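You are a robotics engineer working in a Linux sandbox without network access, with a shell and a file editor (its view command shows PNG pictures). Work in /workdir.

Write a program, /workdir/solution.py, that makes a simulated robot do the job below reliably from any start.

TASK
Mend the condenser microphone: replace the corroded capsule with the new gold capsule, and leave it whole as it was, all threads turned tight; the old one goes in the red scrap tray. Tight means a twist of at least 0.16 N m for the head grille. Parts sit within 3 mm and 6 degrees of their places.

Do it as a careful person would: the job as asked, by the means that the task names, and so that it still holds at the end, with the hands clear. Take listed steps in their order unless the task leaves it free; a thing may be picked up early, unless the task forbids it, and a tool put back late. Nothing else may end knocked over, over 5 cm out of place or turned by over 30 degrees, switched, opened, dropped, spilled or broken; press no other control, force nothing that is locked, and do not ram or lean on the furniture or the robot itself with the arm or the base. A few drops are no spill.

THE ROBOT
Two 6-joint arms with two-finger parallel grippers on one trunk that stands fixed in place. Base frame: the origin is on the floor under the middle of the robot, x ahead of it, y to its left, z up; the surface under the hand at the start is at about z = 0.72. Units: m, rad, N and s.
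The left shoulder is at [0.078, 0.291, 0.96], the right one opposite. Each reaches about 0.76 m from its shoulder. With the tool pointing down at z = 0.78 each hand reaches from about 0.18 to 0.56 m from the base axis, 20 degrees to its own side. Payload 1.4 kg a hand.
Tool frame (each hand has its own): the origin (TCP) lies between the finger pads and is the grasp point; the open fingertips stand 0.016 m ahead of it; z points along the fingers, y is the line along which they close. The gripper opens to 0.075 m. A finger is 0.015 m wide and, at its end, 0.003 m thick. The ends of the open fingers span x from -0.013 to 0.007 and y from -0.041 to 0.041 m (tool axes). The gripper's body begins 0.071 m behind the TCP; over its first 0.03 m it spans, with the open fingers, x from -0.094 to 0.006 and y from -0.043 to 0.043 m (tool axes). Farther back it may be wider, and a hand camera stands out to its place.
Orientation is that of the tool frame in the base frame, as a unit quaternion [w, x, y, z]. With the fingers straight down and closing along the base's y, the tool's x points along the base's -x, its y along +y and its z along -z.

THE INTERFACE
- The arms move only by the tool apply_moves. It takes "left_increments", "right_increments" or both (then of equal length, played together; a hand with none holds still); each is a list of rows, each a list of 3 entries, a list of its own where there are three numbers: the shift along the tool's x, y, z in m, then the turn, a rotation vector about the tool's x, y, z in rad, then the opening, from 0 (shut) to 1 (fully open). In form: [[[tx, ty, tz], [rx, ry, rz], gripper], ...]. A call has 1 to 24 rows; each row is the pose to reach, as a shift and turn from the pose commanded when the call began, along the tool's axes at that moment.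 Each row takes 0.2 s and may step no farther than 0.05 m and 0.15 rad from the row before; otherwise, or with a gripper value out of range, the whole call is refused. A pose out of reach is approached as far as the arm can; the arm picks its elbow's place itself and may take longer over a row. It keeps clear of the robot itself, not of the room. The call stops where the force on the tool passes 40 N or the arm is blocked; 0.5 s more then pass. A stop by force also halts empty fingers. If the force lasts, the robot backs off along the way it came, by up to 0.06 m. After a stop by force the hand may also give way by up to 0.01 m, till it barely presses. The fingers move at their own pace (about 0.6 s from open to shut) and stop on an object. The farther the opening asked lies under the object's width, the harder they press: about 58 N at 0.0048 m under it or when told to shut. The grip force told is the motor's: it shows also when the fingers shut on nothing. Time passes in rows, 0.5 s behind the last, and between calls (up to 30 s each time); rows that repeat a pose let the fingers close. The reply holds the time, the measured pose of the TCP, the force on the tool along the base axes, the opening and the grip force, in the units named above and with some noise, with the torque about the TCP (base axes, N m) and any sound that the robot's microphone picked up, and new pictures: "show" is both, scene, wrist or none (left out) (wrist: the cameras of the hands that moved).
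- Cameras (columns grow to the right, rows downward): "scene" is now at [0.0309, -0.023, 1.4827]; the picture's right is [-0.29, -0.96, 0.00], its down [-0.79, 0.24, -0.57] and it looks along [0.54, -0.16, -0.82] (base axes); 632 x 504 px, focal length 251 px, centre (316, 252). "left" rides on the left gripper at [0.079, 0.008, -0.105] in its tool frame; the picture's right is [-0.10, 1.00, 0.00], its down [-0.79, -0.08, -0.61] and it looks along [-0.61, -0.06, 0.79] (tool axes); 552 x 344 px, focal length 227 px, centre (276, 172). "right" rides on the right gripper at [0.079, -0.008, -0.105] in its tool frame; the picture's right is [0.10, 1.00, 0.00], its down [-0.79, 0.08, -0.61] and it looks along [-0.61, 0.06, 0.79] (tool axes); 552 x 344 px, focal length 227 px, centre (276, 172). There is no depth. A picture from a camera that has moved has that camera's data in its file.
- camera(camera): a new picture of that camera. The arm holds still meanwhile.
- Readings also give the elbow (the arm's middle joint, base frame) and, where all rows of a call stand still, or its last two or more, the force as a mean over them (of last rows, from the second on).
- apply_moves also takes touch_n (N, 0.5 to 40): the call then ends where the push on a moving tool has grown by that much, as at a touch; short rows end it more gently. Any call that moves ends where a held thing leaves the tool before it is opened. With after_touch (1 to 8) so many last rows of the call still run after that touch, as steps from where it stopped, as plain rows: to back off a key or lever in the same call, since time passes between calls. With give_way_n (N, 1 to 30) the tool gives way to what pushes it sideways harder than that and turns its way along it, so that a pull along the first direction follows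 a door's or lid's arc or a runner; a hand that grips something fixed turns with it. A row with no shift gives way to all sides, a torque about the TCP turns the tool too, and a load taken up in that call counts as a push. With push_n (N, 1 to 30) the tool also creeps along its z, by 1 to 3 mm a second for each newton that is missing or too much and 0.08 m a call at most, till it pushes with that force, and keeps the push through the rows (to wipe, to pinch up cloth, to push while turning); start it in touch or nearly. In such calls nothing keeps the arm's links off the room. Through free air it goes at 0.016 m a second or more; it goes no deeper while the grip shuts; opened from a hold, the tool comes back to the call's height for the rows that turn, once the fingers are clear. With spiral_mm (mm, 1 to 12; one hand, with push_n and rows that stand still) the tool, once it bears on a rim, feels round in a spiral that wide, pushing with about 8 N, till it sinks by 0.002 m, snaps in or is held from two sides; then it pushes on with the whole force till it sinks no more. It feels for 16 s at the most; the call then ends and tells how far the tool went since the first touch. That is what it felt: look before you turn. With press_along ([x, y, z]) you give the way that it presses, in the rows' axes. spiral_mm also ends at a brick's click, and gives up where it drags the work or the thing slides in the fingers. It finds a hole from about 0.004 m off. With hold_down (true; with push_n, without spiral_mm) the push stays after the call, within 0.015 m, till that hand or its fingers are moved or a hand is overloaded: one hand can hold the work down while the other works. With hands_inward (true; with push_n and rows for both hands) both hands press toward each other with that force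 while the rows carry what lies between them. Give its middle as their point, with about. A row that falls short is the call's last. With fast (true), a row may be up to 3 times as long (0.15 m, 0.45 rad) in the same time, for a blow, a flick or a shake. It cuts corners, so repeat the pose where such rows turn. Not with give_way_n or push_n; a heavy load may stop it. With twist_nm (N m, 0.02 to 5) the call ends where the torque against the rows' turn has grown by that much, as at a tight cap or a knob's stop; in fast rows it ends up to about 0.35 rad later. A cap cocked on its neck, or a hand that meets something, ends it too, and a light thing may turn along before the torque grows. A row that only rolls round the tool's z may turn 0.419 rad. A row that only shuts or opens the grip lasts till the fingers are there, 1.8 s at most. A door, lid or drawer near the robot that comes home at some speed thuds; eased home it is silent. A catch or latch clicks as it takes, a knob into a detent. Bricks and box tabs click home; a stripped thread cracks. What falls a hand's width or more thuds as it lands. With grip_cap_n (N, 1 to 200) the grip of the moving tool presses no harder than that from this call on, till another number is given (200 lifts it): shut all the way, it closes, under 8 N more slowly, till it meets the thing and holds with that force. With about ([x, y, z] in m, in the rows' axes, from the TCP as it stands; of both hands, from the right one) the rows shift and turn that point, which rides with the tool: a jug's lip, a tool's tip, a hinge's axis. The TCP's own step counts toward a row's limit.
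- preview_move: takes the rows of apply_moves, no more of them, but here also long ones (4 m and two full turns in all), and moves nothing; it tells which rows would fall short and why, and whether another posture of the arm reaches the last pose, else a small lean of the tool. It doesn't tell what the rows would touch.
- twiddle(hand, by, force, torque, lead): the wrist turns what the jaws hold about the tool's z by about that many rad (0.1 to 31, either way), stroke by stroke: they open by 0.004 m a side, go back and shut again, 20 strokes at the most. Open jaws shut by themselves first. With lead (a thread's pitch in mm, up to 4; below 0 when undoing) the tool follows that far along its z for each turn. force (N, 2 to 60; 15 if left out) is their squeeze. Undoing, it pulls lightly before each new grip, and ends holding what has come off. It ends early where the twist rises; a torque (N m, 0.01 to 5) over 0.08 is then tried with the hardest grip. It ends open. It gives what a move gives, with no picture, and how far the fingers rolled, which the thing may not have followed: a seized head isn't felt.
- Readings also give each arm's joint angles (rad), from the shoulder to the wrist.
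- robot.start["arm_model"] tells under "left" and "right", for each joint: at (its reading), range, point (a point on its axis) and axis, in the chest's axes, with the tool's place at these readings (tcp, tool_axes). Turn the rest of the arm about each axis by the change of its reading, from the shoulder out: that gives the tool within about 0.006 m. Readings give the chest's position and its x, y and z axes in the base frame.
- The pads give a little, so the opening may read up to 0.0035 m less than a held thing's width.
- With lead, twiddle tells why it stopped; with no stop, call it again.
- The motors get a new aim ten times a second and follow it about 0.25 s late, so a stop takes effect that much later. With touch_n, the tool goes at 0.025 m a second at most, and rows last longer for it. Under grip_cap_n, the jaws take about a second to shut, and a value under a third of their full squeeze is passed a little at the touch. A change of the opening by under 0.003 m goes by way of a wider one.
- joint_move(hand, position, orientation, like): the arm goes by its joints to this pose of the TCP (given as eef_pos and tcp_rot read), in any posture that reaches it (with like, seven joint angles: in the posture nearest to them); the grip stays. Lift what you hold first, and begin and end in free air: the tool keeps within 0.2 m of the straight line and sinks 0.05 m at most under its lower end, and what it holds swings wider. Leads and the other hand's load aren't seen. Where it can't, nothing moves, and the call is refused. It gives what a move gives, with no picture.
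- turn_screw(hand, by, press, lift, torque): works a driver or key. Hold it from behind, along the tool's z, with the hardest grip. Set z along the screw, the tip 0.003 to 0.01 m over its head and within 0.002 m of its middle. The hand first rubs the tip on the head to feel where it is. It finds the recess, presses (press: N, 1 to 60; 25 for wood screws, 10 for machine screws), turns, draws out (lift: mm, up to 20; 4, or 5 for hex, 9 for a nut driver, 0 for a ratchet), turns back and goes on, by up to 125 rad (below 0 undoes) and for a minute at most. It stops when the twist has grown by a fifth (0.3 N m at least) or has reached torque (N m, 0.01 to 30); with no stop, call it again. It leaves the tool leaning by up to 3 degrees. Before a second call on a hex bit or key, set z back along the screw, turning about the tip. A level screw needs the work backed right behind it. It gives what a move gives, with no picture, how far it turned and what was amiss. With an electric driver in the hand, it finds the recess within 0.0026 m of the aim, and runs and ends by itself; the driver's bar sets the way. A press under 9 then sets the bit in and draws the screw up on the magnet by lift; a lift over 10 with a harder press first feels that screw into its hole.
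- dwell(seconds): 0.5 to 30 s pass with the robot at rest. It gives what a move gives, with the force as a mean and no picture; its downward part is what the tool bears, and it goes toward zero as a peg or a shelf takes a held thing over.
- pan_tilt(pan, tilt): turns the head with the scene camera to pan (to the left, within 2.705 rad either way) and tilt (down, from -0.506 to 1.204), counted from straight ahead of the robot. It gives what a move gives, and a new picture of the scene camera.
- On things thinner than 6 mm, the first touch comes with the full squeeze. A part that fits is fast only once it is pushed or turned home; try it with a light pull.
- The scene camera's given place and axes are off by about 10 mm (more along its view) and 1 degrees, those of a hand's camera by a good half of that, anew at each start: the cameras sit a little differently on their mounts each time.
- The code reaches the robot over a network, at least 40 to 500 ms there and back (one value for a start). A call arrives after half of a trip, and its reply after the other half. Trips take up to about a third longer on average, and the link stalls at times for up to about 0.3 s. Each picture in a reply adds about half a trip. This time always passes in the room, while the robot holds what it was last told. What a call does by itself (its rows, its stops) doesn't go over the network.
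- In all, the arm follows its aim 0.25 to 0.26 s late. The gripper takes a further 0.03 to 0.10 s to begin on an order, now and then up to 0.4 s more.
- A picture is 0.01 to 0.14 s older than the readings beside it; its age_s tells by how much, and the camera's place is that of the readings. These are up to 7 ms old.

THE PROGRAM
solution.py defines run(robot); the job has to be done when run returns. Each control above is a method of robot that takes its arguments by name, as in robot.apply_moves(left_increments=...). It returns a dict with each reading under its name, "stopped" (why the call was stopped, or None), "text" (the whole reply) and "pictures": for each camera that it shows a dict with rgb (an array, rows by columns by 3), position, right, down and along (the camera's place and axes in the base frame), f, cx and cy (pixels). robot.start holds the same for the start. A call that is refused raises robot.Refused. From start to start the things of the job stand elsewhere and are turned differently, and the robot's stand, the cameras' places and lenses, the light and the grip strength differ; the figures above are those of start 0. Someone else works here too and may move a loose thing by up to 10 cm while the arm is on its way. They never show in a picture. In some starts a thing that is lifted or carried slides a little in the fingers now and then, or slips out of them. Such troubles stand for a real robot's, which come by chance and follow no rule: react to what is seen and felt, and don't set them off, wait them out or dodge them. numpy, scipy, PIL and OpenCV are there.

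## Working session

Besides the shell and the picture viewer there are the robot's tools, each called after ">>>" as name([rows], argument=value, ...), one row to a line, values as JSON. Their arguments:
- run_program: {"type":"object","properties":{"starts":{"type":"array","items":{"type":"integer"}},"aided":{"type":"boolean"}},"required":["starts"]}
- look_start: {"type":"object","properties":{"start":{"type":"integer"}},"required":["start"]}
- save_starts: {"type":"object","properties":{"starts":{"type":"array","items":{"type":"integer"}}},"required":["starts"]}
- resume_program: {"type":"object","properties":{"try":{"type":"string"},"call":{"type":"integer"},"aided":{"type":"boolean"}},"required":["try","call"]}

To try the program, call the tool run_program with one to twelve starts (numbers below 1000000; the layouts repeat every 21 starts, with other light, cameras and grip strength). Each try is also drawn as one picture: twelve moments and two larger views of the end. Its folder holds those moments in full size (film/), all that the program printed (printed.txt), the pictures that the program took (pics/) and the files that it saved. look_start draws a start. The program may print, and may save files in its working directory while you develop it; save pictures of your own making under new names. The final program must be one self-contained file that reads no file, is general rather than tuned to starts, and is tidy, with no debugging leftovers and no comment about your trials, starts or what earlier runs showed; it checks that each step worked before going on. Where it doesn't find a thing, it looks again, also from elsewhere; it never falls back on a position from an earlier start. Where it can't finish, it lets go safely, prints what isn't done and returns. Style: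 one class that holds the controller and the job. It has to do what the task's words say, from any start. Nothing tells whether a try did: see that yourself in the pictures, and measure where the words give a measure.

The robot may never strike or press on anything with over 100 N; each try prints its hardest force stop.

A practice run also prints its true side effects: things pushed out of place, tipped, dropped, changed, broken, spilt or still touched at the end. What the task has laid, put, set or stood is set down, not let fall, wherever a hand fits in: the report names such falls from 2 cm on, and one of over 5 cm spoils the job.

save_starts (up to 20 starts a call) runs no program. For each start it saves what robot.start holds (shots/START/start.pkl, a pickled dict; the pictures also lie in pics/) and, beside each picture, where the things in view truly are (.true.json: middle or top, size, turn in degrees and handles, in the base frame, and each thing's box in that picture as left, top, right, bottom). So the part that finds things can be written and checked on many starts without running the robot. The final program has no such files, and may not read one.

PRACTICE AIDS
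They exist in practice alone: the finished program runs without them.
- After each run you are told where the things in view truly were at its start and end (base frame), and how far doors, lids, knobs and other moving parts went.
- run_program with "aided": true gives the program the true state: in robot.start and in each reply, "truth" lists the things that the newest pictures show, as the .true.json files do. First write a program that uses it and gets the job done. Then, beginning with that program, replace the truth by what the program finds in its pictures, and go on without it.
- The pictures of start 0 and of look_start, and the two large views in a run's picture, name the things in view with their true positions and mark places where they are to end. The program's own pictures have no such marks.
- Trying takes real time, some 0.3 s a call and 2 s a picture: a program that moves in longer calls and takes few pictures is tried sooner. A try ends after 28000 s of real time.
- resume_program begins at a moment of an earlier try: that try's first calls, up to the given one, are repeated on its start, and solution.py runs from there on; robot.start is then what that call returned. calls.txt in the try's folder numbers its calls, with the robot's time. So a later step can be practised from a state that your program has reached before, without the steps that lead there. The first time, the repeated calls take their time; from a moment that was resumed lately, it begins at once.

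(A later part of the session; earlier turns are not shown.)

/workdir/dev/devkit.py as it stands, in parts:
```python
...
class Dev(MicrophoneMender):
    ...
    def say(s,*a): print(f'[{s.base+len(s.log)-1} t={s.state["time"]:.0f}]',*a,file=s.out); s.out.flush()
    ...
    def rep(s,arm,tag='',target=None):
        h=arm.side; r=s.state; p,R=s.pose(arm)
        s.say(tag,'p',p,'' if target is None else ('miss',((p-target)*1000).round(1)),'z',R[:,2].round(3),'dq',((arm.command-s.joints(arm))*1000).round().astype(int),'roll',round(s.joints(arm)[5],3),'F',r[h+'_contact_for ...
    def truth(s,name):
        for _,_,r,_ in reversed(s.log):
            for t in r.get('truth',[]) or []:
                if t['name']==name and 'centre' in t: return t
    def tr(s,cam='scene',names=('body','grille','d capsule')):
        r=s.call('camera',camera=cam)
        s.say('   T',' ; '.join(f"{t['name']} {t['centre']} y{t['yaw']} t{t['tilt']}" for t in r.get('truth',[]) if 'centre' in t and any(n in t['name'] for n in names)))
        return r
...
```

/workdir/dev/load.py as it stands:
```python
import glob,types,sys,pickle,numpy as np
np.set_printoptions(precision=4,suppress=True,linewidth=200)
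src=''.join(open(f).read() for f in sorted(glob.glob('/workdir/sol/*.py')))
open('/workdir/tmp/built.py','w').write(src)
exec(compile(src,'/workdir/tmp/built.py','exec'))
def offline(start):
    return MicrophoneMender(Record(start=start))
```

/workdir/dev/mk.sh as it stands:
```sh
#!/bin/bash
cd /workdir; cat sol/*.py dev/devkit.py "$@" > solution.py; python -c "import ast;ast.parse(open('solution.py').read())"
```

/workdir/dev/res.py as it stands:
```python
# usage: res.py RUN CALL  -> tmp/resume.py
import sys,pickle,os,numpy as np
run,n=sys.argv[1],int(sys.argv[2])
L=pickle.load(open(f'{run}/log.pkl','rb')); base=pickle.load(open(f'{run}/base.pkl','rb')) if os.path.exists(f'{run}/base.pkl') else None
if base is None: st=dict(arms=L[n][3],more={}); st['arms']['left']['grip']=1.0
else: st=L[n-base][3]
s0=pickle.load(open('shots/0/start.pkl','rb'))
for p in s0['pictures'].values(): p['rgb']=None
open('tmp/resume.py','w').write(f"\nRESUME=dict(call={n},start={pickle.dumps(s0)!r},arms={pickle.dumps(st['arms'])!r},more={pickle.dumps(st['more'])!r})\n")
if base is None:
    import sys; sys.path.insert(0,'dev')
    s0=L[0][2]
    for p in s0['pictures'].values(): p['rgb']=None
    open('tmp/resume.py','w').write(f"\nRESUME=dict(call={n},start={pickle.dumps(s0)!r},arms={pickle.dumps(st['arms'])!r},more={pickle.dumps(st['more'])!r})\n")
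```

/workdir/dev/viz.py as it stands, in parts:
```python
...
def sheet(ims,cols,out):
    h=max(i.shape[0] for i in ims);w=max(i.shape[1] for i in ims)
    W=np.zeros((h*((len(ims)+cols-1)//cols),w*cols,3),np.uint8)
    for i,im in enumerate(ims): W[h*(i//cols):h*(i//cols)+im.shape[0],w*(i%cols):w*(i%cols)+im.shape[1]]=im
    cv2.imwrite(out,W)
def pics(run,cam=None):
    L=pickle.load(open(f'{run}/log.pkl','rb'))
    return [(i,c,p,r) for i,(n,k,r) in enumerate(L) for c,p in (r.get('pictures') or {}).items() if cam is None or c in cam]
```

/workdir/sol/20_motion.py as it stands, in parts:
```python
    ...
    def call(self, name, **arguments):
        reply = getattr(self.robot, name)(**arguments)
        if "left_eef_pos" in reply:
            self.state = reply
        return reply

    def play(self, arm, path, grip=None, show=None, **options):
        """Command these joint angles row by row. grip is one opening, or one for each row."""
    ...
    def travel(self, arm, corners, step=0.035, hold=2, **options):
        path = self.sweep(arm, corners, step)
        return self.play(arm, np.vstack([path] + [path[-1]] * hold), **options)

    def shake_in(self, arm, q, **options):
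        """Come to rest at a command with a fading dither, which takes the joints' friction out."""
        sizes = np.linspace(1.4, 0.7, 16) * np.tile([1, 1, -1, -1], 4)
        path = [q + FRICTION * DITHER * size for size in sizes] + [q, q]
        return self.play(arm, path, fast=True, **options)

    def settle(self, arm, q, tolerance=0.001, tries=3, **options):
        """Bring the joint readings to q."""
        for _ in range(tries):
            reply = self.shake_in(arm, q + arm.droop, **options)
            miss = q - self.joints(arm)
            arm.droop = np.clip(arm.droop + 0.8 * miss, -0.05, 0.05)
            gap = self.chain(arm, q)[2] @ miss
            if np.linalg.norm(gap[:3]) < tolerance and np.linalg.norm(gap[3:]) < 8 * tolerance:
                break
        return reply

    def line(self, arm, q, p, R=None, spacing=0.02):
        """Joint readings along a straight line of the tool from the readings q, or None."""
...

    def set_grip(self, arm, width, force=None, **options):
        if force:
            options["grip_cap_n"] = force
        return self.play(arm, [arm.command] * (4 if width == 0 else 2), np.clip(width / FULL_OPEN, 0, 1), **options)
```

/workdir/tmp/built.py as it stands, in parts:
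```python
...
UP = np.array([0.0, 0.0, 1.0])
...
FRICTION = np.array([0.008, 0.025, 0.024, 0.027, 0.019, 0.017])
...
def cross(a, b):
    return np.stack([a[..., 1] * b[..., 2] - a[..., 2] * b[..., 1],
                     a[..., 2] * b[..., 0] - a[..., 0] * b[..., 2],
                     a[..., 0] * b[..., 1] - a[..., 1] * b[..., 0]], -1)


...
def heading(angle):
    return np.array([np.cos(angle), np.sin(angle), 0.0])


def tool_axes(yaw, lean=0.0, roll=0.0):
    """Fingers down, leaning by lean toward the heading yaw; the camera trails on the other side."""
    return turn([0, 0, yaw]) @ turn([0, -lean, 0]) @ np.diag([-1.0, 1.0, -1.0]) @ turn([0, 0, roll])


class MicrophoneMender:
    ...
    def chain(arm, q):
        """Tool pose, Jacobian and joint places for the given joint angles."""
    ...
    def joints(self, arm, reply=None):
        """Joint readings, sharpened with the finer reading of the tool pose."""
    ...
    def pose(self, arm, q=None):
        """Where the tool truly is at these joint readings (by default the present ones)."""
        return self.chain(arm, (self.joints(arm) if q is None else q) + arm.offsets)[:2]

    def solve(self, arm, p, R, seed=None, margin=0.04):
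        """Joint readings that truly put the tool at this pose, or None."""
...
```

View /workdir/tmp/m.png

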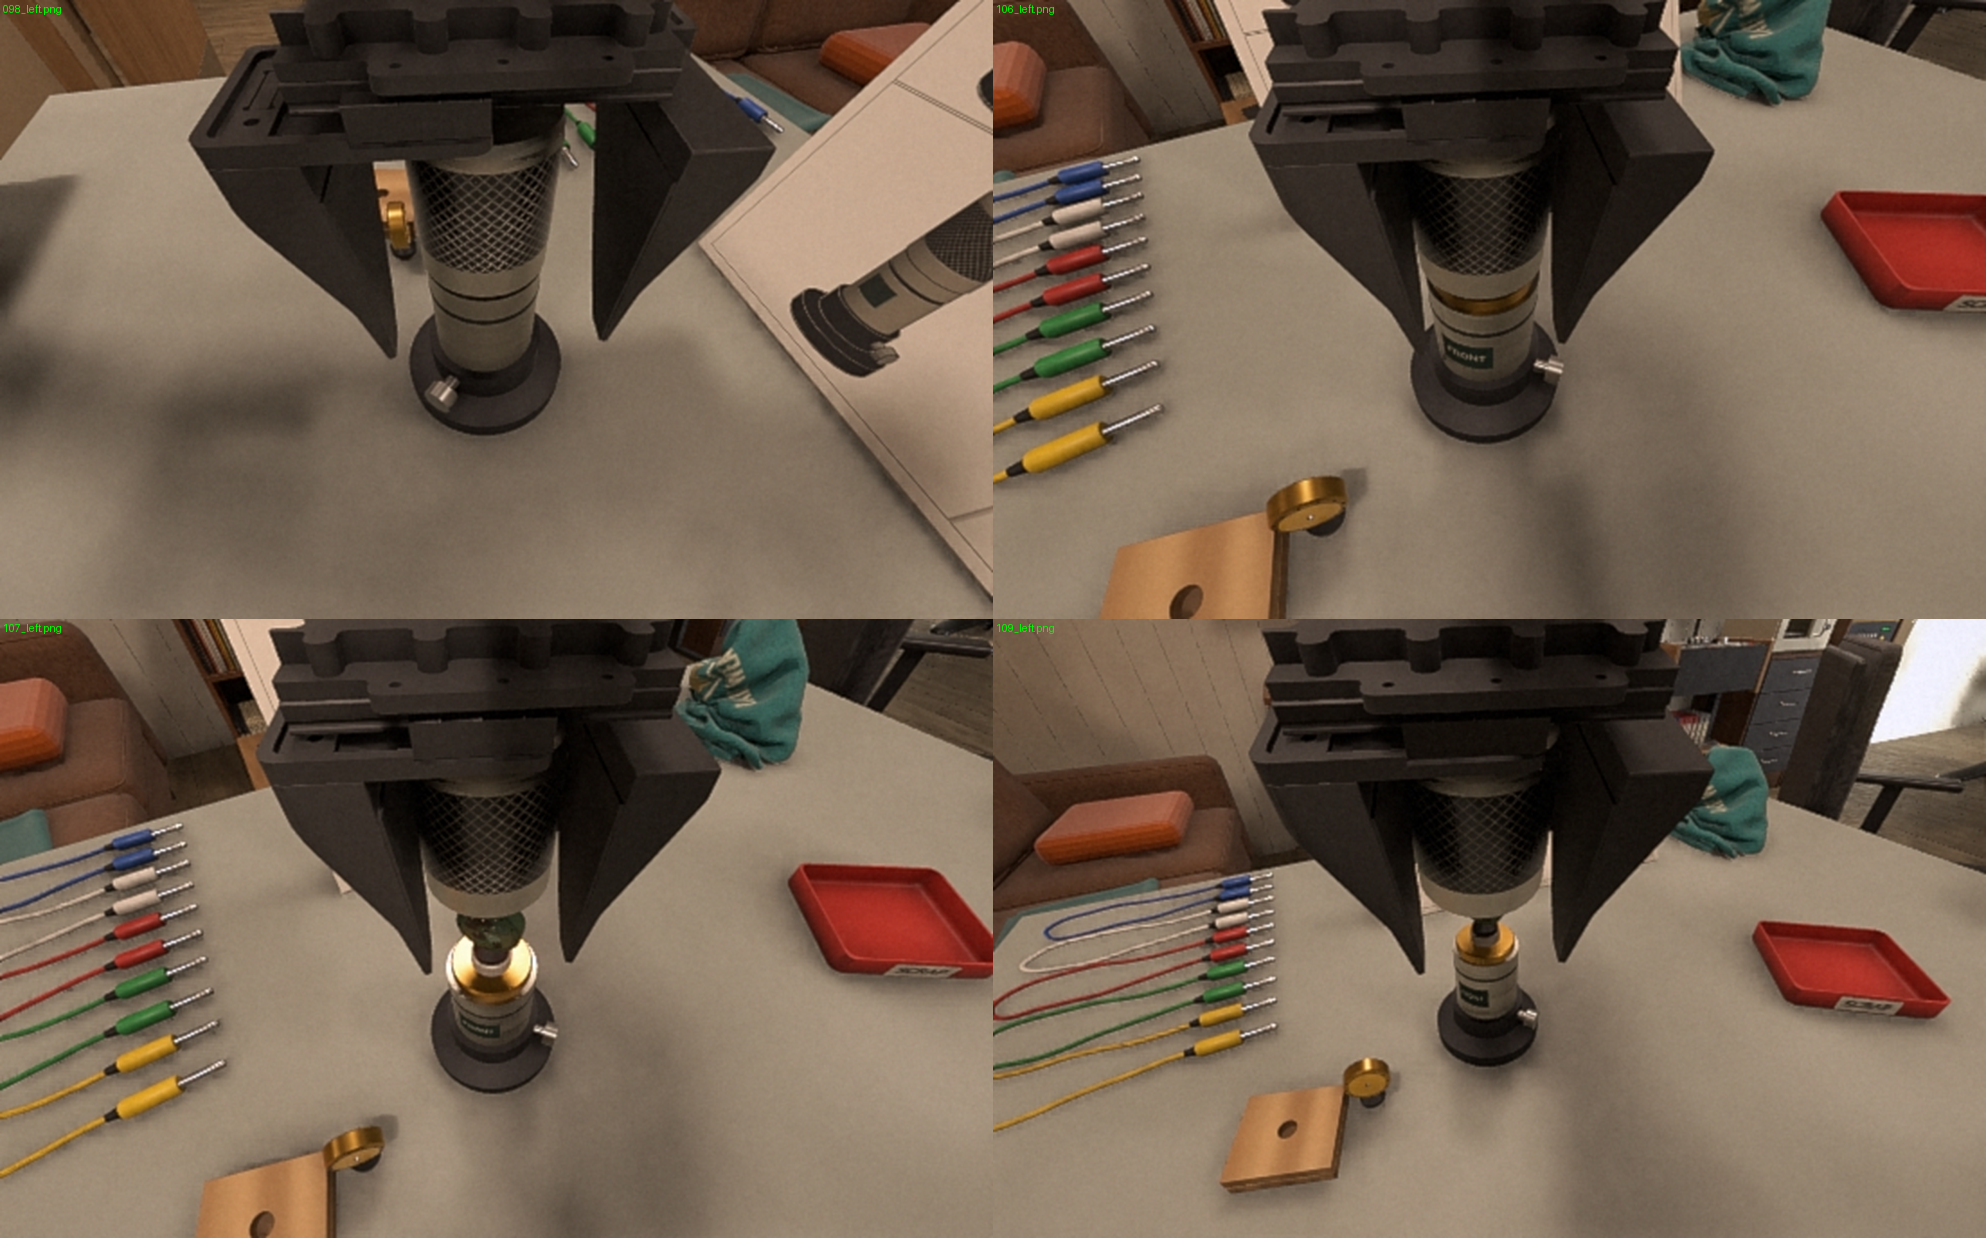

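```bash
cd /workdir; python - <<'E'
import sys; sys.path.insert(0,'dev')
from load import *
L=pickle.load(open('runs/010_start2/log.pkl','rb')); m=offline(L[0][2]); a=m.arms['left']
for i in range(3,27):
    c=L[i+1][3]['left']['command']; q=m.joints(a,L[i][2]); c0=L[i][3]['left']['command']
    print(i,len(L[i][1].get('left_increments',[])),((c-q)*1000).round(1),'move',((c-c0)*1000).round(),((m.chain(a,q)[0]-m.chain(a,c)[0])*1000).round(1))
for r in ('runs/009_start2','runs/009_start11'):
    O=pickle.load(open(r+'/out.pkl','rb'))
    for n in 'ABCDE':
        e=np.array([o[2] for o in O if o[0]==n])*1000; p=np.array([o[4] for o in O if o[0]==n])*1000
        print(r,n,e.mean(0).round(1),e.std(0).round(1),p.mean(0).round(1),p.std(0).round(1))
E
```

```text
3 7 [  4.2 -17.4  13.5 -25.   13.7 -16.2] move [ 138. -289.  387. -227.   14.  -51.] [-3.  -1.1  0.1]
4 11 [  4.6  16.9 -19.1 -29.4  18.5  15.1] move [ 518.  183. -211. -254.  239.  362.] [-8.6  8.7 -2.8]
5 13 [ -7.   21.4 -16.7  19.7  20.3  17.5] move [-120.  467. -559.  456.   31.  828.] [-4.1 -4.6  3.9]
6 11 [ -7.7 -29.8  13.3 -24.8  19.7 -14.8] move [-155. -130.  199. -529.  106. -754.] [ -4.7  -5.5 -11.2]
7 12 [ -4.8  25.1 -24.1  29.9 -17.8 -16. ] move [-282.   63.  -73.  153. -508. -851.] [ 1.1 -0.1  4.5]
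8 10 [ -5.5 -11.1  11.1  14.1 -16.6 -16.4] move [-148. -616.  457.  -14. -336. -339.] [ 5.6 -0.5  1.2]
9 15 [  8.6  12.3  15.9 -26.7  25.2  16.8] move [ 511.   21.  281. -330.  945. 1228.] [-2.3  1.   5.5]
10 10 [ -2.8 -13.7 -21.6  27.1 -11.8  15.9] move [-401. -219. -146.  410.  -30.   20.] [ 3.4  0.8 -7.5]
11 10 [ -4.7  24.3 -31.9  21.4 -18.1 -15.7] move [-268.  656. -394.    3. -350. -252.] [-2.6  0.7  0.2]
12 13 [ -8.2 -30.   18.9 -31.7 -23.9 -15.8] move [-237. -105.  160. -406. -449. -812.] [-1.8 -0.6 -9.3]
13 11 [ -4.6  25.9 -25.5  23.7 -15.4 -15.5] move [-132.  198. -289.  610.   -1. -822.] [-1.4  0.2  2.6]
14 9 [ -6.2 -15.1  10.7 -19.8 -22.  -19.5] move [-315. -481.  540.  -80. -254.  -93.] [-3.3 -0.4 -2.3]
15 12 [  7.2 -20.6 -13.7 -12.4  18.5  17.2] move [ 32. -13. -26.  10. 468. 702.] [-4. -4. -8.]Traceback (most recent call last):
  File "<stdin>", line 5, in <module>
  File "/workdir/tmp/built.py", line 119, in joints
    q = np.array(reply[arm.side + "_joint angles"])[JOINTS]
                 ~~~~~^^^^^^^^^^^^^^^^^^^^^^^^^^^^
KeyError: 'left_joint angles'
```

```bash
cd /workdir; python - <<'E'
import sys; sys.path.insert(0,'dev')
from load import *
L=pickle.load(open('runs/010_start2/log.pkl','rb')); m=offline(L[0][2]); a=m.arms['left']
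for i in range(17,26):
    c=L[i+1][3]['left']['command']; q=m.joints(a,L[i][2]); c0=L[i][3]['left']['command']
    print(i,len(L[i][1].get('left_increments',[])),((c-q)*1000).round(1),'move',((c-c0)*1000).round(),((m.chain(a,q)[0]-m.chain(a,c)[0])*1000).round(1))
for r in ('runs/009_start2','runs/009_start11'):
    O=pickle.load(open(r+'/out.pkl','rb'))
    for n in 'ABCDE':
        e=np.array([o[2] for o in O if o[0]==n])*1000; p=np.array([o[4] for o in O if o[0]==n])*1000
        print(r,n,e.mean(0).round(1),e.std(0).round(1),p.mean(0).round(1),p.std(0).round(1))
E
```

```text
17 18 [  3.8  25.  -23.2  27.1  18.5  13. ] move [1040.  743. -902.  160.  124.  644.] [ 1.1 -1.4  4.1]
18 6 [  2.6  32.9 -26.6  27.4  16.9  12.3] move [ -0. 166. -44.  28.  -0.  -0.] [ 1.2 -1.8  6.4]
19 18 [ 1.9 -5.3 -9.7  0.8 -0.2 -2. ] move [0. 0. 0. 0. 0. 0.] [-1.8  1.5 -4.2]
20 18 [ 1.7 -8.1 -8.1  2.7 -0.7 -1.4] move [ 2. -4. -8.  1. -0. -2.] [-1.1  1.3 -5. ]
21 18 [ 1.7 -7.9 -3.3  4.7 -1.1  0.2] move [ 0. -3. -0.  2. -0.  0.] [ 0.4  0.8 -4. ]
22 9 [  1.   30.5   5.8 -17.5  -1.1   1.1] move [   0.   54.  265. -314.   -0.    1.] [ 1.3  0.2 14. ]
23 18 [-0.9 -4.9 -8.6  3.9 -1.2  0.4] move [0. 0. 0. 0. 0. 0.] [-2.2  0.8 -3.9]
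24 18 [-1.3 -2.8 -6.7  0.5  0.7  1.5] move [-2.  2. -4. -0. -0.  0.] [-2.3  0.4 -2.5]
25 18 [ 0.5 -0.2  0.5  2.8  0.4  1.1] move [-1.  2.  1. -3.  1.  1.] [ 0.8 -0.1 -0.1]
runs/009_start2 A [-0.9 -2.   4.2  4.3 -0.7  5.1] [2.8 4.  2.6 7.6 1.7 2. ] [-2.   0.5 -0.9] [1.8 1.5 1.7]
runs/009_start2 B [-0.9  4.6  5.3  2.1  2.9  2. ] [1.6 3.7 2.5 2.5 4.3 2.8] [-1.6  1.2 -3.9] [1.  0.8 1.6]
runs/009_start2 C [1.1 3.4 5.8 0.2 1.2 1.4] [0.4 1.3 1.9 0.7 0.7 1.1] [-1.5 -0.  -3.4] [0.4 0.2 0.9]
runs/009_start2 D [0.8 3.2 4.9 1.1 1.5 1.8] [1.7 3.6 2.5 4.2 3.5 3.1] [-1.4  0.1 -3. ] [0.8 0.9 1.7]
runs/009_start2 E [-1.  10.   5.2  1.1  1.7 -1.3] [1.7 4.6 3.  6.1 3.4 3.6] [-1.3  1.2 -6.1] [0.7 1.  1.7]
runs/009_start11 A [-0.5  2.1  7.1 -0.1  0.9  1. ] [2.4 4.1 3.1 3.5 2.3 1.3] [-1.6  0.8 -3.2] [1.  1.6 1.7]
runs/009_start11 B [0.4 5.2 3.9 0.6 1.7 0.6] [1.4 4.1 1.6 1.3 4.3 2. ] [-1.1  0.3 -3.5] [0.4 0.6 1.6]
runs/009_start11 C [ 1.   4.5  6.1 -1.2 -0.3  0.6] [1.1 2.7 3.7 1.6 1.3 0.7] [-1.3 -0.2 -3.8] [0.7 0.5 1.3]
runs/009_start11 D [ 0.9  4.2  7.3 -0.8  1.4  0.5] [3.5 4.1 5.1 4.3 4.1 1.9] [-1.7  0.2 -4.1] [0.6 1.9 1. ]
runs/009_start11 E [-0.5  4.7 10.  -4.1 -1.1 -1.8] [1.8 5.5 6.4 4.9 3.4 1.4] [-1.5  0.5 -5. ] [0.9 1.  2.1]
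```

```bash
cd /workdir; python - <<'E'
s=open('sol/20_motion.py').read()
s=s.replace('''    def set_grip(''','''    def glide(self, arm, path, hold=2, **options):
        """Follow joint readings closely, each joint led by its own friction."""
        path = np.vstack([self.joints(arm), path])
        lead = 0.9 * FRICTION * np.tanh(np.diff(path, axis=0) / 0.002)
        rows = path[1:] + arm.droop + lead
        return self.play(arm, np.vstack([rows] + [rows[-1]] * hold + [path[-1] + arm.droop]), **options)

    def set_grip(''')
s=s.replace("np.linspace(1.4, 0.7, 16) * np.tile([1, 1, -1, -1], 4)","np.linspace(1.5, 0.7, 20) * np.tile([1, 1, -1, -1], 5)")
s=s.replace("""            reply = self.shake_in(arm, q + arm.droop, **options)
            miss = q - self.joints(arm)
            arm.droop = np.clip(arm.droop + 0.8 * miss, -0.05, 0.05)
            gap = self.chain(arm, q)[2] @ miss
            if np.linalg.norm(gap[:3]) < tolerance and np.linalg.norm(gap[3:]) < 8 * tolerance:
                break
        return reply
""","""            self.shake_in(arm, q + arm.droop)
            miss = q - self.joints(arm)
            arm.droop = np.clip(arm.droop + 0.6 * miss, -0.05, 0.05)
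            gap = self.chain(arm, q)[2] @ miss
            if np.linalg.norm(gap[:3] * [1, 1, 0.5]) < tolerance and np.linalg.norm(gap[3:]) < 8 * tolerance:
                break
""").replace("def settle(self, arm, q, tolerance=0.001, tries=3, **options):","def settle(self, arm, q, tolerance=0.001, tries=3):")
open('sol/20_motion.py','w').write(s)
E
cat > dev/x3.py <<'E'
def experiment(s):
    L,Rt=s.arms['left'],s.arms['right']; A=np.array
    L.droop=A([0,-0.004,-0.006,0.002,0,0])
    s.tr(); mic=A(s.truth('microphone body')['centre'])*[1,1,0]+[0.001,0,0]
    R=tool_axes(-0.7); p=A([0.32,0.02,0.94])
    s.travel(L,s.solve(L,p,R),step=0.025)
    p[2]=0.77; s.glide(L,s.line(L,s.joints(L),p,R,0.015)); s.rep(L,'low',p)
    p[2]=0.738; s.glide(L,s.line(L,s.joints(L),p,R,0.006)); s.rep(L,'down',p)
    s.set_grip(L,0.075,show='wrist'); s.tr()
    p[2]=0.80; s.glide(L,s.line(L,s.joints(L),p,R,0.012),show='wrist'); s.rep(L,'up',p)
    p[2]=0.93; s.travel(L,s.line(L,L.command,p,R),show='wrist')
    R=tool_axes(np.radians(-49),0.35); p=mic+[0,0,0.858]
    h=p-R[:,2]*0.05
    q=s.solve(L,h+[0,0,0.03],R); s.travel(L,q,show='wrist',grip=0.65)
    s.glide(L,s.line(L,s.joints(L),p,R,0.012),show='wrist'); s.rep(L,'at',p)
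    q=s.solve(L,p,R); s.settle(L,q); s.rep(L,'settled',p); s.tr('left')
    s.set_grip(L,0,25,show='wrist'); s.rep(L,'shut',p); s.tr()
    q0=L.command.copy(); p0,R0=s.pose(L,q0)
    for dz in (0.01,0.017,0.024,0.031,0.04,0.05):
        s.play(L,[s.solve(L,p0+[0,0,dz],R0)]*3); s.rep(L,f'pull {dz}',p)
        if s.pose(L)[0][2]>p[2]+0.012: break
    s.tr('left'); s.tr()
    q=s.solve(L,p+[0,0,0.05]+R[:,0]*0.02,R); s.travel(L,q,show='wrist',step=0.02)
    for off in (0.0,0.002,0.004):
        t=p+[0,0,0.018]+R[:,1]*off
        q=s.solve(L,t,R); s.travel(L,q,step=0.02); s.settle(L,q,0.0007); s.rep(L,f'hover {off}',t); s.tr('left')
        s.glide(L,s.line(L,s.joints(L),t-[0,0,0.018],R,0.004)); s.rep(L,'glide',p); s.tr('left')
        for dz in (0.015,0.025,0.04):
            s.play(L,[s.solve(L,t-[0,0,0.018+dz],R)+L.droop]*3); s.rep(L,f'push {dz}',p)
        s.tr('left')
        s.play(L,[s.solve(L,t-[0,0,0.018],R)+L.droop]*2)
        for dz in (0.017,0.024,0.031,0.04,0.05):
            s.play(L,[s.solve(L,p+[0,0,dz],R)+L.droop]*3); s.rep(L,f'pull {dz}',p)
            if s.pose(L)[0][2]>p[2]+0.012: break
    s.tr()
E
python dev/res.py runs/012_start2 83; dev/mk.sh tmp/resume.py dev/x3.py
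```

```text
(no output)
```

>>> resume_program(try="012_start2", call=83, aided=true)

```text
start 2: the program ran to its end; ended at 333 s after 64 calls; force stops 0; side effects: mc worn is still touched; picture: runs/013_start2/film.png
truly, at the start (base frame, m): microphone body middle [0.483, 0.123, 0.777], turned -139.0 degrees; gold capsule middle [0.451, 0.235, 0.744], turned 83.0 degrees; head grille middle [0.483, 0.123, 0.852], turned -139.0 degrees; red scrap tray top [0.396, -0.231, 0.724], turned -123.0 degrees; capsule holder middle [0.443, 0.294, 0.729], turned -106.0 degrees; red scrap tray middle [0.396, -0.231, 0.732], turned -123.0 degrees; yellow jack plug middle [0.558, 0.339, 0.727], turned 180.0 degrees; yellow jack plug middle [0.593, 0.339, 0.727], turned 180.0 degrees; green jack plug middle [0.625, 0.339, 0.727], turned 180.0 degrees; yellow session lead middle [0.575, 0.475, 0.723]; green jack plug middle [0.66, 0.339, 0.727], turned 180.0 degrees
truly, at the end (base frame, m): microphone body middle [0.483, 0.123, 0.777], turned -139.0 degrees; gold capsule middle [0.451, 0.235, 0.744], turned 83.0 degrees; head grille middle [0.36, -0.006, 0.753], turned -115.0 degrees; corroded capsule middle [0.48, 0.133, 0.873], turned -129.0 degrees; red scrap tray top [0.396, -0.231, 0.724], turned -123.0 degrees; capsule holder middle [0.443, 0.294, 0.729], turned -106.0 degrees; yellow jack plug middle [0.558, 0.339, 0.727], turned 180.0 degrees; yellow jack plug middle [0.593, 0.339, 0.727], turned 180.0 degrees; green jack plug middle [0.625, 0.339, 0.727], turned 180.0 degrees; red scrap tray middle [0.396, -0.231, 0.732], turned -123.0 degrees; green jack plug middle [0.66, 0.339, 0.727], turned 180.0 degrees; microphone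 leaflet middle [0.767, -0.032, 0.853], turned -92.0 degrees; red jack plug middle [0.692, 0.339, 0.727], turned 180.0 degrees; red jack plug middle [0.727, 0.339, 0.727], turned 180.0 degrees; white jack plug middle [0.759, 0.339, 0.727], turned 180.0 degrees; yellow session lead middle [0.575, 0.475, 0.723]
```

```bash
cd /workdir; r=$(ls -d runs/* | tail -1); echo $r; cat $r/dev.txt | grep -v 'camera taken' | cut -c1-250 | sed 's/microphone //; s/gold capsule \[0.451, 0.235, 0.744\] y83.0 t0 ;//'
```

```text
runs/013_start2
[84 t=213]    T body [0.483, 0.123, 0.777] y-139.0 t0 ;  head grille [0.392, 0.161, 0.968] y-93.0 t15 ; corroded capsule [0.483, 0.123, 0.85] y-139.0 t0
[86 t=221] low p [0.3192 0.0245 0.7703] ('miss', array([-0.8,  4.5,  0.3])) z [-0.001  0.009 -1.   ] dq [  3   2 -18   0  -5   8] roll 0.112 F [-1.9, 2.7, -1.1] T [0.04, 0.01, -0.05] w 0.0491 g 28.5
[87 t=223] down p [0.3212 0.0211 0.7405] ('miss', array([1.2, 1.1, 2.5])) z [ 0.002  0.006 -1.   ] dq [ 1 -1 -1 -9 -5  7] roll 0.113 F [0.9, -0.8, -1.2] T [0.09, 0.04, -0.05] w 0.0491 g 28.6
[89 t=224]    T body [0.483, 0.123, 0.777] y-139.0 t0 ;  head grille [0.36, -0.006, 0.753] y-115.0 t0
[90 t=227] up p [0.3232 0.0197 0.7984] ('miss', array([ 3.2, -0.3, -1.6])) z [ 0.005  0.003 -1.   ] dq [  2 -14   5   2  -6   8] roll 0.112 F [0.7, -0.3, -0.6] T [-0.01, 0.02, -0.05] w 0.075 g 0.0
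[93 t=236] at p [0.4842 0.1256 0.8597] ('miss', array([0.2, 2.6, 1.7])) z [ 0.226 -0.25  -0.942] dq [ 3 -3 -1 -9 -8 -1] roll -0.439 F [0.5, 0.5, 0.2] T [0.06, 0.05, 0.05] w 0.0491 g 0.0
[94 t=241] settled p [0.484  0.1226 0.8581] ('miss', array([ 0. , -0.4,  0.1])) z [ 0.223 -0.26  -0.94 ] dq [-1 -6 -2 -2  1  3] roll -0.443 F [0.9, -0.7, 0.0] T [0.0, -0.01, -0.04] w 0.0491 g 0.1
[95 t=241]    T body [0.483, 0.123, 0.777] y-139.0 t0 ;  head grille [0.36, -0.006, 0.753] y-115.0 t0 ; corroded capsule [0.483, 0.123, 0.85] y-139.0 t0
[96 t=244] shut p [0.4825 0.1209 0.8581] ('miss', array([-1.5, -2.1,  0.1])) z [ 0.217 -0.265 -0.94 ] dq [-3 -6 -2 -5  8  1] roll -0.441 F [1.0, -0.3, -0.6] T [-0.07, 0.0, -0.01] w 0.0328 g 23.5
[97 t=244]    T body [0.483, 0.123, 0.777] y-139.0 t0 ;  head grille [0.36, -0.006, 0.753] y-115.0 t0 ; corroded capsule [0.483, 0.123, 0.85] y-139.0 t0
[98 t=246] pull 0.01 p [0.4825 0.121  0.8584] ('miss', array([-1.5, -2. ,  0.4])) z [ 0.217 -0.265 -0.94 ] dq [ -2 -16 -25  28   8   1] roll -0.441 F [-0.1, -0.2, -4.3] T [-0.06, -0.12, -0.03] w 0.0328 g 22.6
[99 t=247]   > apply_moves heard: pop
[99 t=247] pull 0.017 p [0.4824 0.1211 0.8628] ('miss', array([-1.6, -1.9,  4.8])) z [ 0.213 -0.263 -0.941] dq [ -2 -21 -26  30   8   1] roll -0.441 F [-0.6, 0.4, -3.0] T [-0.03, -0.04, -0.05] w 0.0328 g 23.1
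[100 t=249] pull 0.024 p [0.4817 0.1212 0.8671] ('miss', array([-2.3, -1.8,  9.1])) z [ 0.206 -0.26  -0.943] dq [ -3 -27 -26  28   8   1] roll -0.441 F [-1.1, 0.2, -2.6] T [-0.05, -0.09, 0.0] w 0.0328 g 23.2
[101 t=250] pull 0.031 p [0.4821 0.1213 0.8726] ('miss', array([-1.9, -1.7, 14.6])) z [ 0.203 -0.26  -0.944] dq [ -2 -31 -26  29   8   1] roll -0.441 F [-0.2, 0.1, -2.4] T [-0.07, -0.08, -0.01] w 0.0328 g 23.0
[102 t=250]    T body [0.483, 0.123, 0.777] y-139.0 t0 ;  head grille [0.36, -0.006, 0.753] y-115.0 t0 ; corroded capsule [0.483, 0.124, 0.864] y-139.0 t1
[103 t=250]    T body [0.483, 0.123, 0.777] y-139.0 t0 ;  head grille [0.36, -0.006, 0.753] y-115.0 t0 ; corroded capsule [0.483, 0.124, 0.864] y-139.0 t1
[108 t=270] hover 0.0 p [0.4839 0.1225 0.8759] ('miss', array([-0.1, -0.5, -0.1])) z [ 0.224 -0.257 -0.94 ] dq [-2 -8 -5 -4 -1 -1] roll -0.438 F [1.4, -0.3, -1.8] T [-0.02, 0.03, 0.0] w 0.0328 g 23.4
[109 t=270]    T body [0.483, 0.123, 0.777] y-139.0 t0 ;  head grille [0.36, -0.006, 0.753] y-115.0 t0 ; corroded capsule [0.485, 0.125, 0.868] y-139.0 t1
[110 t=273] glide p [0.4847 0.1225 0.8649] ('miss', array([ 0.7, -0.5,  6.9])) z [ 0.233 -0.261 -0.937] dq [ -2   5   1 -13  -1  -2] roll -0.438 F [0.0, 0.3, 1.8] T [0.04, 0.04, 0.02] w 0.0328 g 23.4
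[111 t=273]    T body [0.483, 0.123, 0.777] y-139.0 t0 ;  head grille [0.36, -0.006, 0.753] y-115.0 t0 ; corroded capsule [0.486, 0.125, 0.858] y-139.0 t1
[112 t=275] push 0.015 p [0.4851 0.1228 0.8643] ('miss', array([ 1.1, -0.2,  6.3])) z [ 0.234 -0.262 -0.936] dq [ -1  23  31 -59  -1  -3] roll -0.438 F [1.3, 0.5, 9.6] T [0.13, 0.14, 0.0] w 0.0328 g 23.4
[113 t=276] push 0.025 p [0.4851 0.1227 0.8636] ('miss', array([ 1.1, -0.3,  5.6])) z [ 0.239 -0.264 -0.934] dq [ -1  41  39 -80  -1  -3] roll -0.438 F [-0.5, -0.6, 12.9] T [0.18, 0.17, -0.02] w 0.0328 g 23.5
[114 t=278] push 0.04 p [0.4935 0.1157 0.8616] ('miss', array([ 9.5, -7.3,  3.6])) z [ 0.281 -0.298 -0.912] dq [ -3  71  33 -46  15  -3] roll -0.438 F [-1.9, 0.3, 10.0] T [0.12, 0.16, -0.02] w 0.033 g 24.1
[115 t=278]    T body [0.483, 0.123, 0.777] y-139.0 t0 ;  head grille [0.36, -0.006, 0.753] y-115.0 t0 ; corroded capsule [0.497, 0.116, 0.856] y-137.0 t32
[117 t=281] pull 0.017 p [0.4835 0.1183 0.8681] ('miss', array([-0.5, -4.7, 10.1])) z [ 0.22  -0.276 -0.936] dq [ -5 -16 -21  25  17  -3] roll -0.438 F [-0.2, 0.4, -2.7] T [-0.08, -0.04, 0.02] w 0.0328 g 22.5
[118 t=282] pull 0.024 p [0.4821 0.1191 0.8717] ('miss', array([-1.9, -3.9, 13.7])) z [ 0.212 -0.273 -0.939] dq [ -4 -21 -24  23  17  -3] roll -0.438 F [-1.2, -0.3, -2.3] T [-0.11, -0.07, -0.03] w 0.0328 g 22.2
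[122 t=299] hover 0.002 p [0.4862 0.124  0.8766] ('miss', array([ 0.7, -0.3,  0.6])) z [ 0.226 -0.261 -0.938] dq [ -1 -12  -5  -3   1   0] roll -0.445 F [1.3, -0.1, -0.6] T [-0.02, 0.0, -0.03] w 0.0328 g 23.0
[123 t=299]    T body [0.483, 0.123, 0.777] y-139.0 t0 ;  head grille [0.36, -0.006, 0.753] y-115.0 t0 ; corroded capsule [0.482, 0.13, 0.873] y-134.0 t50
[124 t=302] glide p [0.4864 0.1236 0.8639] ('miss', array([2.4, 0.6, 5.9])) z [ 0.235 -0.263 -0.936] dq [-2  2 -5 -5  0  0] roll -0.445 F [-2.0, 0.0, -1.0] T [-0.04, 0.04, -0.02] w 0.0328 g 22.7
[125 t=302]    T body [0.483, 0.123, 0.777] y-139.0 t0 ;  head grille [0.36, -0.006, 0.753] y-115.0 t0 ; corroded capsule [0.483, 0.13, 0.861] y-134.0 t49
[126 t=304] push 0.015 p [0.4895 0.1221 0.8626] ('miss', array([ 5.5, -0.9,  4.6])) z [ 0.249 -0.268 -0.931] dq [ -3  19  19 -31  -1   0] roll -0.445 F [0.8, -1.0, 1.7] T [0.01, 0.08, -0.01] w 0.0328 g 22.9
[127 t=305] push 0.025 p [0.4885 0.1227 0.8543] ('miss', array([ 4.5, -0.3, -3.7])) z [ 0.247 -0.268 -0.931] dq [ -2  25  17 -38   0   0] roll -0.445 F [0.0, 0.7, 3.5] T [0.07, 0.15, 0.0] w 0.0328 g 23.1
[128 t=306] push 0.04 p [0.4922 0.1201 0.8506] ('miss', array([ 8.2, -2.9, -7.4])) z [ 0.265 -0.275 -0.924] dq [ -4  45  28 -47   0   0] roll -0.445 F [-0.7, 0.1, 6.3] T [0.11, 0.13, 0.01] w 0.0328 g 22.2
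[129 t=306]    T body [0.483, 0.123, 0.777] y-139.0 t0 ;  head grille [0.36, -0.006, 0.753] y-115.0 t0 ; corroded capsule [0.489, 0.126, 0.85] y-131.0 t60
[131 t=310] pull 0.017 p [0.4842 0.1228 0.8656] ('miss', array([ 0.2, -0.2,  7.6])) z [ 0.219 -0.258 -0.941] dq [ -1 -27 -18  18   2   4] roll -0.445 F [-1.5, 0.0, -2.4] T [-0.01, -0.08, -0.01] w 0.0326 g 22.0
[132 t=311] pull 0.024 p [0.483  0.1233 0.8684] ('miss', array([-1. ,  0.3, 10.4])) z [ 0.212 -0.255 -0.943] dq [ -1 -33 -24  22   1   3] roll -0.444 F [-1.0, 0.1, -2.4] T [-0.04, -0.08, 0.0] w 0.0326 g 21.8
[133 t=312] pull 0.031 p [0.4839 0.1232 0.8745] ('miss', array([-0.1,  0.2, 16.5])) z [ 0.21  -0.254 -0.944] dq [ -1 -38 -19  20   1   4] roll -0.445 F [-0.1, 0.5, -3.3] T [-0.05, -0.1, 0.01] w 0.0326 g 22.1
[135 t=319] hover 0.004 p [0.4874 0.1255 0.8762] ('miss', array([ 0.4, -0.1,  0.2])) z [ 0.225 -0.259 -0.939] dq [ -1 -13  -2  -5   0   0] roll -0.449 F [0.7, -0.2, -0.4] T [-0.02, 0.02, 0.0] w 0.0326 g 22.1
[136 t=319]    T body [0.483, 0.123, 0.777] y-139.0 t0 ;  head grille [0.36, -0.006, 0.753] y-115.0 t0 ; corroded capsule [0.483, 0.132, 0.875] y-130.0 t64
[137 t=322] glide p [0.4881 0.1246 0.8656] ('miss', array([4.1, 1.6, 7.6])) z [ 0.236 -0.264 -0.935] dq [ -2   3   0 -10   0   1] roll -0.449 F [0.9, 0.4, -0.6] T [-0.02, 0.03, 0.01] w 0.0326 g 21.9
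[138 t=322]    T body [0.483, 0.123, 0.777] y-139.0 t0 ;  head grille [0.36, -0.006, 0.753] y-115.0 t0 ; corroded capsule [0.484, 0.131, 0.865] y-130.0 t63
[139 t=324] push 0.015 p [0.4911 0.124  0.8629] ('miss', array([7.1, 1. , 4.9])) z [ 0.25  -0.269 -0.93 ] dq [ -1  20  20 -32   0   1] roll -0.449 F [-0.5, 1.0, 1.1] T [0.05, 0.08, 0.02] w 0.0326 g 22.2
[140 t=325] push 0.025 p [0.4914 0.1237 0.8526] ('miss', array([ 7.4,  0.7, -5.4])) z [ 0.249 -0.269 -0.93 ] dq [ -2  20  19 -32   0   1] roll -0.449 F [-0.6, -0.3, 1.5] T [-0.02, 0.08, -0.02] w 0.0326 g 22.1
[141 t=327] push 0.04 p [0.493  0.1235 0.8468] ('miss', array([  9. ,   0.5, -11.2])) z [ 0.26  -0.271 -0.927] dq [ -1  39  24 -44  -1   0] roll -0.448 F [-0.6, 0.1, 6.1] T [0.08, 0.14, -0.03] w 0.0326 g 22.2
[142 t=327]    T body [0.483, 0.123, 0.777] y-139.0 t0 ;  head grille [0.36, -0.006, 0.753] y-115.0 t0 ; corroded capsule [0.488, 0.13, 0.847] y-129.0 t68
[144 t=330] pull 0.017 p [0.4842 0.1253 0.8614] ('miss', array([0.2, 2.3, 3.4])) z [ 0.213 -0.254 -0.943] dq [  4 -36 -19  20   2   8] roll -0.449 F [0.8, 1.0, -3.2] T [-0.06, -0.07, 0.0] w 0.0326 g 22.2
[145 t=331] pull 0.024 p [0.4834 0.1255 0.8669] ('miss', array([-0.6,  2.5,  8.9])) z [ 0.21  -0.253 -0.945] dq [  3 -37 -23  21   1   9] roll -0.449 F [-0.2, 0.3, -3.6] T [-0.07, -0.12, -0.02] w 0.0326 g 21.9
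[146 t=332] pull 0.031 p [0.4847 0.125  0.8744] ('miss', array([ 0.7,  2. , 16.4])) z [ 0.211 -0.253 -0.944] dq [  3 -39 -17  18   1   9] roll -0.449 F [0.0, 0.7, -2.7] T [-0.01, -0.1, -0.03] w 0.0326 g 22.7
[147 t=332]    T body [0.483, 0.123, 0.777] y-139.0 t0 ;  head grille [0.36, -0.006, 0.753] y-115.0 t0 ; corroded capsule [0.48, 0.133, 0.873] y-129.0 t71
```

```bash
cd /workdir; cat > dev/crop.py <<'E'
# usage: crop.py RUN out scale cols halfw halfh calls...   crops around TCP (hand pictures, upright)
import sys; sys.path.insert(0,'dev')
from viz import *
run,out,sc,cols,hw,hh=sys.argv[1],sys.argv[2],float(sys.argv[3]),int(sys.argv[4]),int(sys.argv[5]),int(sys.argv[6])
L=pickle.load(open(f'{run}/log.pkl','rb')); base=pickle.load(open(f'{run}/base.pkl','rb'))
want=[int(x) for x in sys.argv[7:]]; ims=[]
for i,x in enumerate(L):
    for c,p in (x[2].get('pictures') or {}).items():
        if c=='scene' or (want and i+base not in want) or (not want and i==0): continue
        im=p['rgb'][::-1,::-1,::-1]; v=min(195,344-hh)
        im=np.ascontiguousarray(im[max(0,v-hh):v+hh,276-hw:276+hw]); im=np.clip(255*(im/255.)**0.8,0,255).astype(np.uint8)
        im=cv2.resize(im,None,fx=sc,fy=sc,interpolation=cv2.INTER_CUBIC); cv2.putText(im,str(i+base),(3,14),0,0.5,(0,255,0),1); ims.append(im)
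sheet(ims,cols,out)
E
python dev/crop.py runs/013_start2 tmp/m.png 3 4 75 85 92 93 95 96 102 104 109 111 115 90 91 88
```

```text
(no output)
```

View /workdir/tmp/m.png

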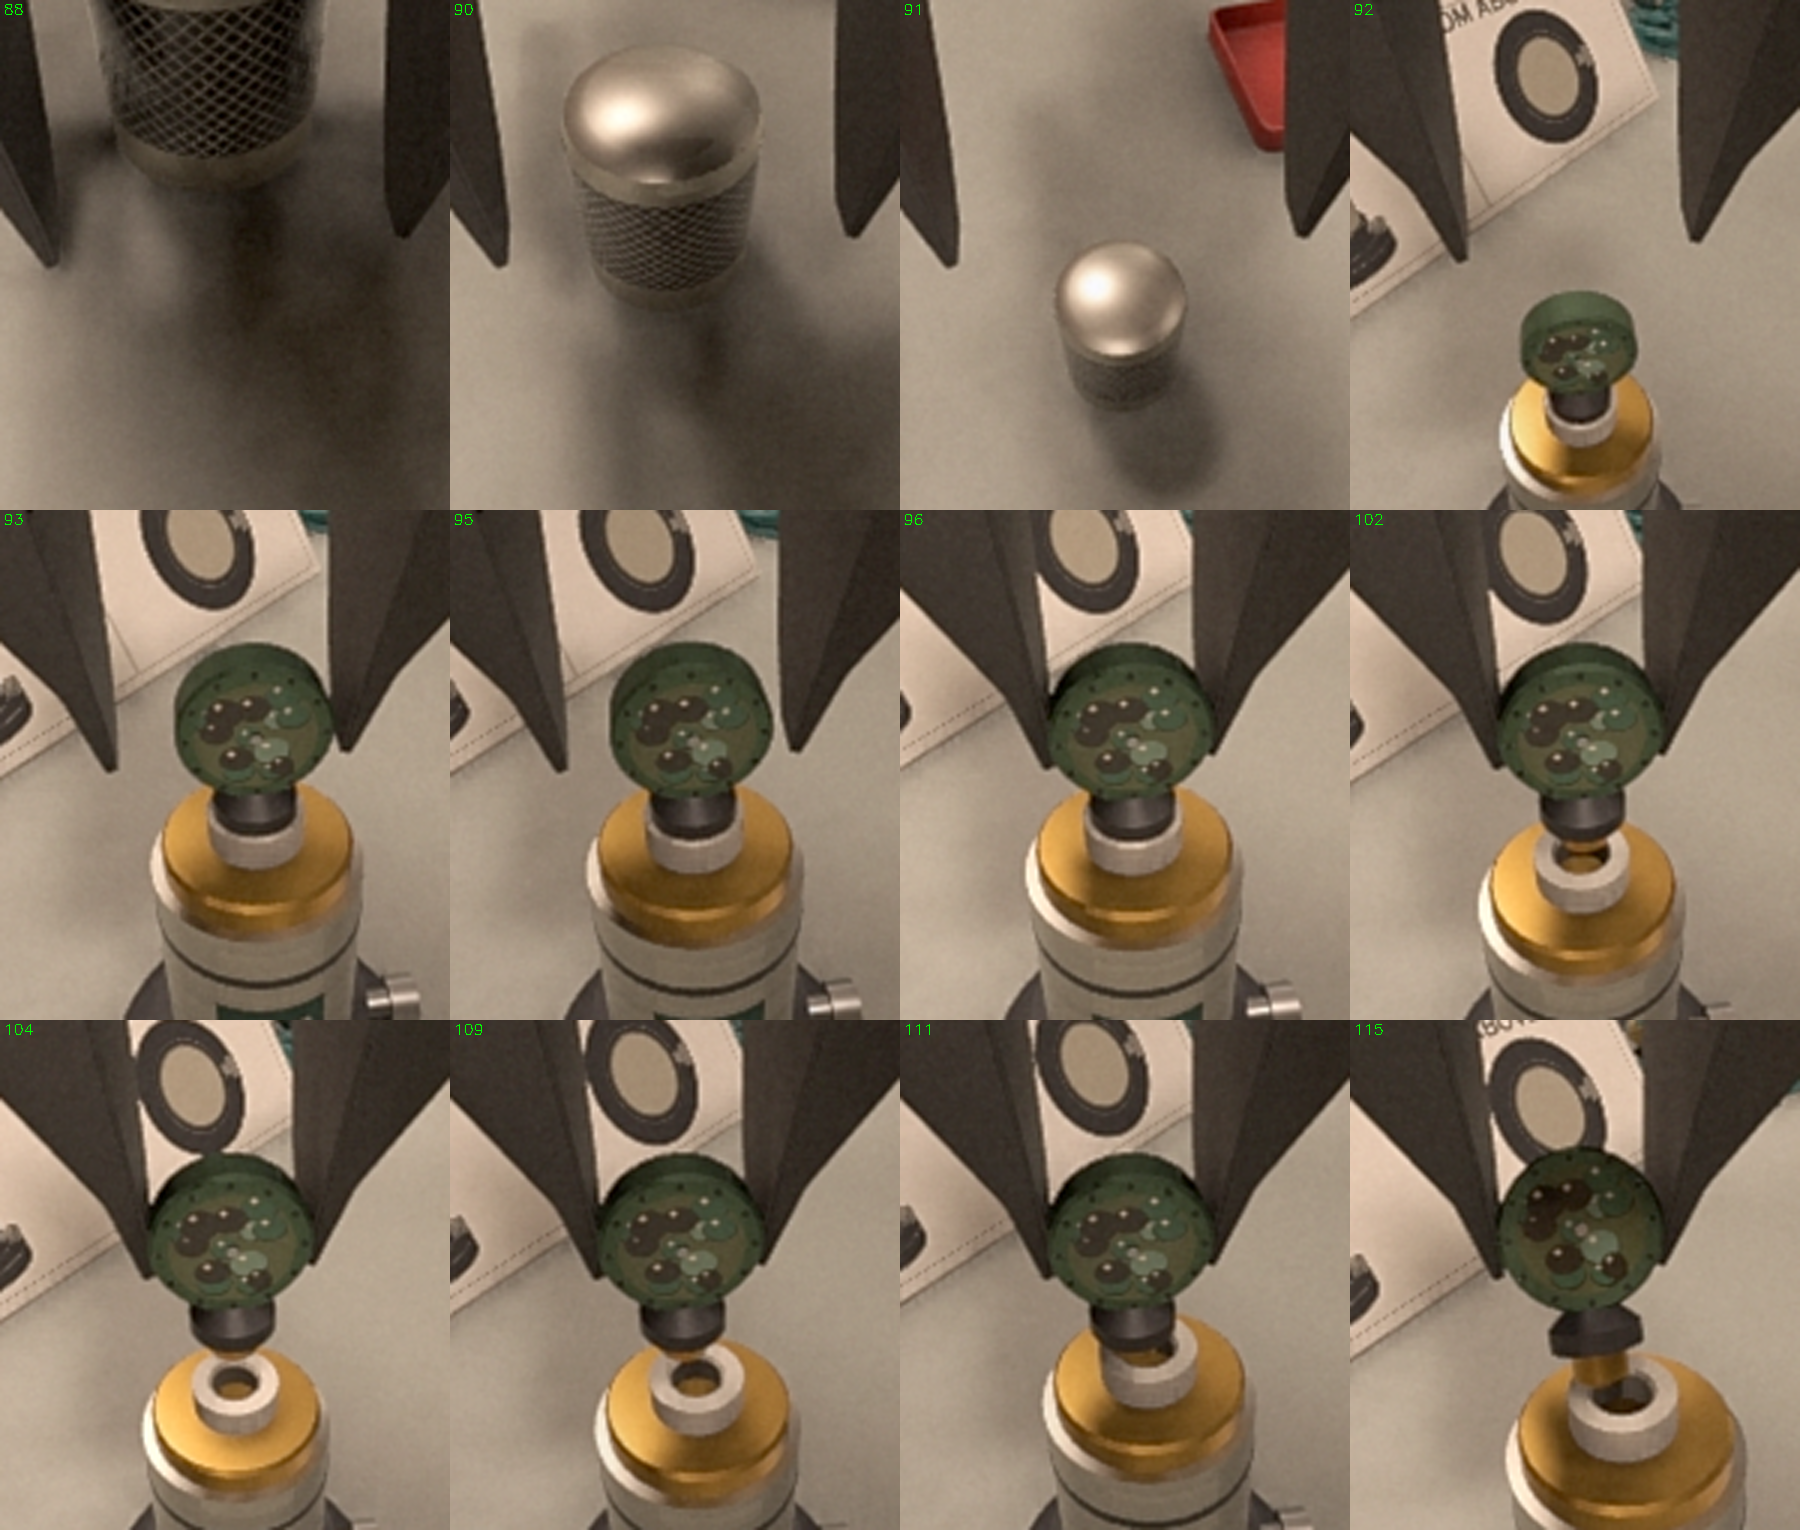

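```bash
cd /workdir; cat > dev/x4.py <<'E'
def experiment(s):
    L,Rt=s.arms['left'],s.arms['right']; A=np.array
    R=tool_axes(np.radians(-49),0.35); p=A([0.4825,0.1209,0.8581]); X=heading(np.radians(-49)); Y=cross(UP,X)
    s.set_grip(L,0,200); s.rep(L,'hard')
    def lat(): d=s.pose(L)[0]-p; return f'x{d@X*1000:.1f} y{d@Y*1000:.1f} z{d[2]*1000:.1f} '
    def out():
        q=s.joints(L); t=s.pose(L)[0]
        s.glide(L,s.line(L,q,A([t[0],t[1],p[2]+0.022]),None,0.006)); s.rep(L,'out '+lat())
    def down(off):
        t=p+[0,0,0.012]+off
        q=s.solve(L,t,R); s.glide(L,[q]); s.settle(L,q,0.0006,4); s.say('hover',off*1000,lat())
        s.glide(L,s.line(L,s.joints(L),t-[0,0,0.013],R,0.004)); s.rep(L,'glide '+lat())
        return t
    for off in (0*X,0.0012*X,0.0012*Y,-0.002*X):
        t=down(off)
        for dz in (0.012,0.02):
            s.play(L,[s.solve(L,t-[0,0,0.012+dz],R)+L.droop]*3); s.rep(L,f'push {dz} '+lat())
        s.tr('left',('corr',)); s.play(L,[s.joints(L)]*2); out()
    for off in (0.003*X,-0.002*X+0.002*Y):
        t=down(off)
        c=s.solve(L,t-[0,0,0.012+0.006],R)+L.droop; J=s.chain(L,c)[2]; rows=[]
        for k in range(22):
            a=k*2*np.pi/6; v=np.r_[(np.cos(a)*X+np.sin(a)*Y),0,0,0]; dq=np.linalg.solve(J,v)
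            rows.append(c+dq*0.003*min(1,(k+3)/12)+0.9*FRICTION*np.tanh(np.linalg.solve(J,np.r_[np.cos(a+0.5)*X+np.sin(a+0.5)*Y,0,0,0])/1.0))
        s.play(L,rows+[c,c],fast=True); s.rep(L,'wiggle '+lat()); s.tr('left',('corr',)); s.play(L,[s.joints(L)]*2); out()
    for off in (0.003*X,):
        t=down(off)
        r=s.call('apply_moves',left_increments=[[[0,0,0],[0,0,0],0.0]]*3,push_n=8,spiral_mm=4,press_along=(s.chain(L,L.command)[1].T@-UP).tolist())
        s.rep(L,'spiral '+lat()); s.tr('left',('corr','body'))
        s.play(L,[L.command]*3); s.rep(L,'still '+lat())
        L.command=s.joints(L); out(); out()
    q=s.solve(L,p+[0,0,0.05],R); s.travel(L,q); s.shake_in(L,q); s.rep(L,'lost')
    pp,RR=s.chain(L,q)[:2]; x,y,z,w=Rotation.from_matrix(RR).as_quat()
    s.call('joint_move',hand='left',position=pp.tolist(),orientation=[w,x,y,z]); s.rep(L,'joint_move'); s.shake_in(L,q); s.rep(L,'found')
E
python dev/res.py runs/013_start2 104; dev/mk.sh tmp/resume.py dev/x4.py
```

```text
(no output)
```

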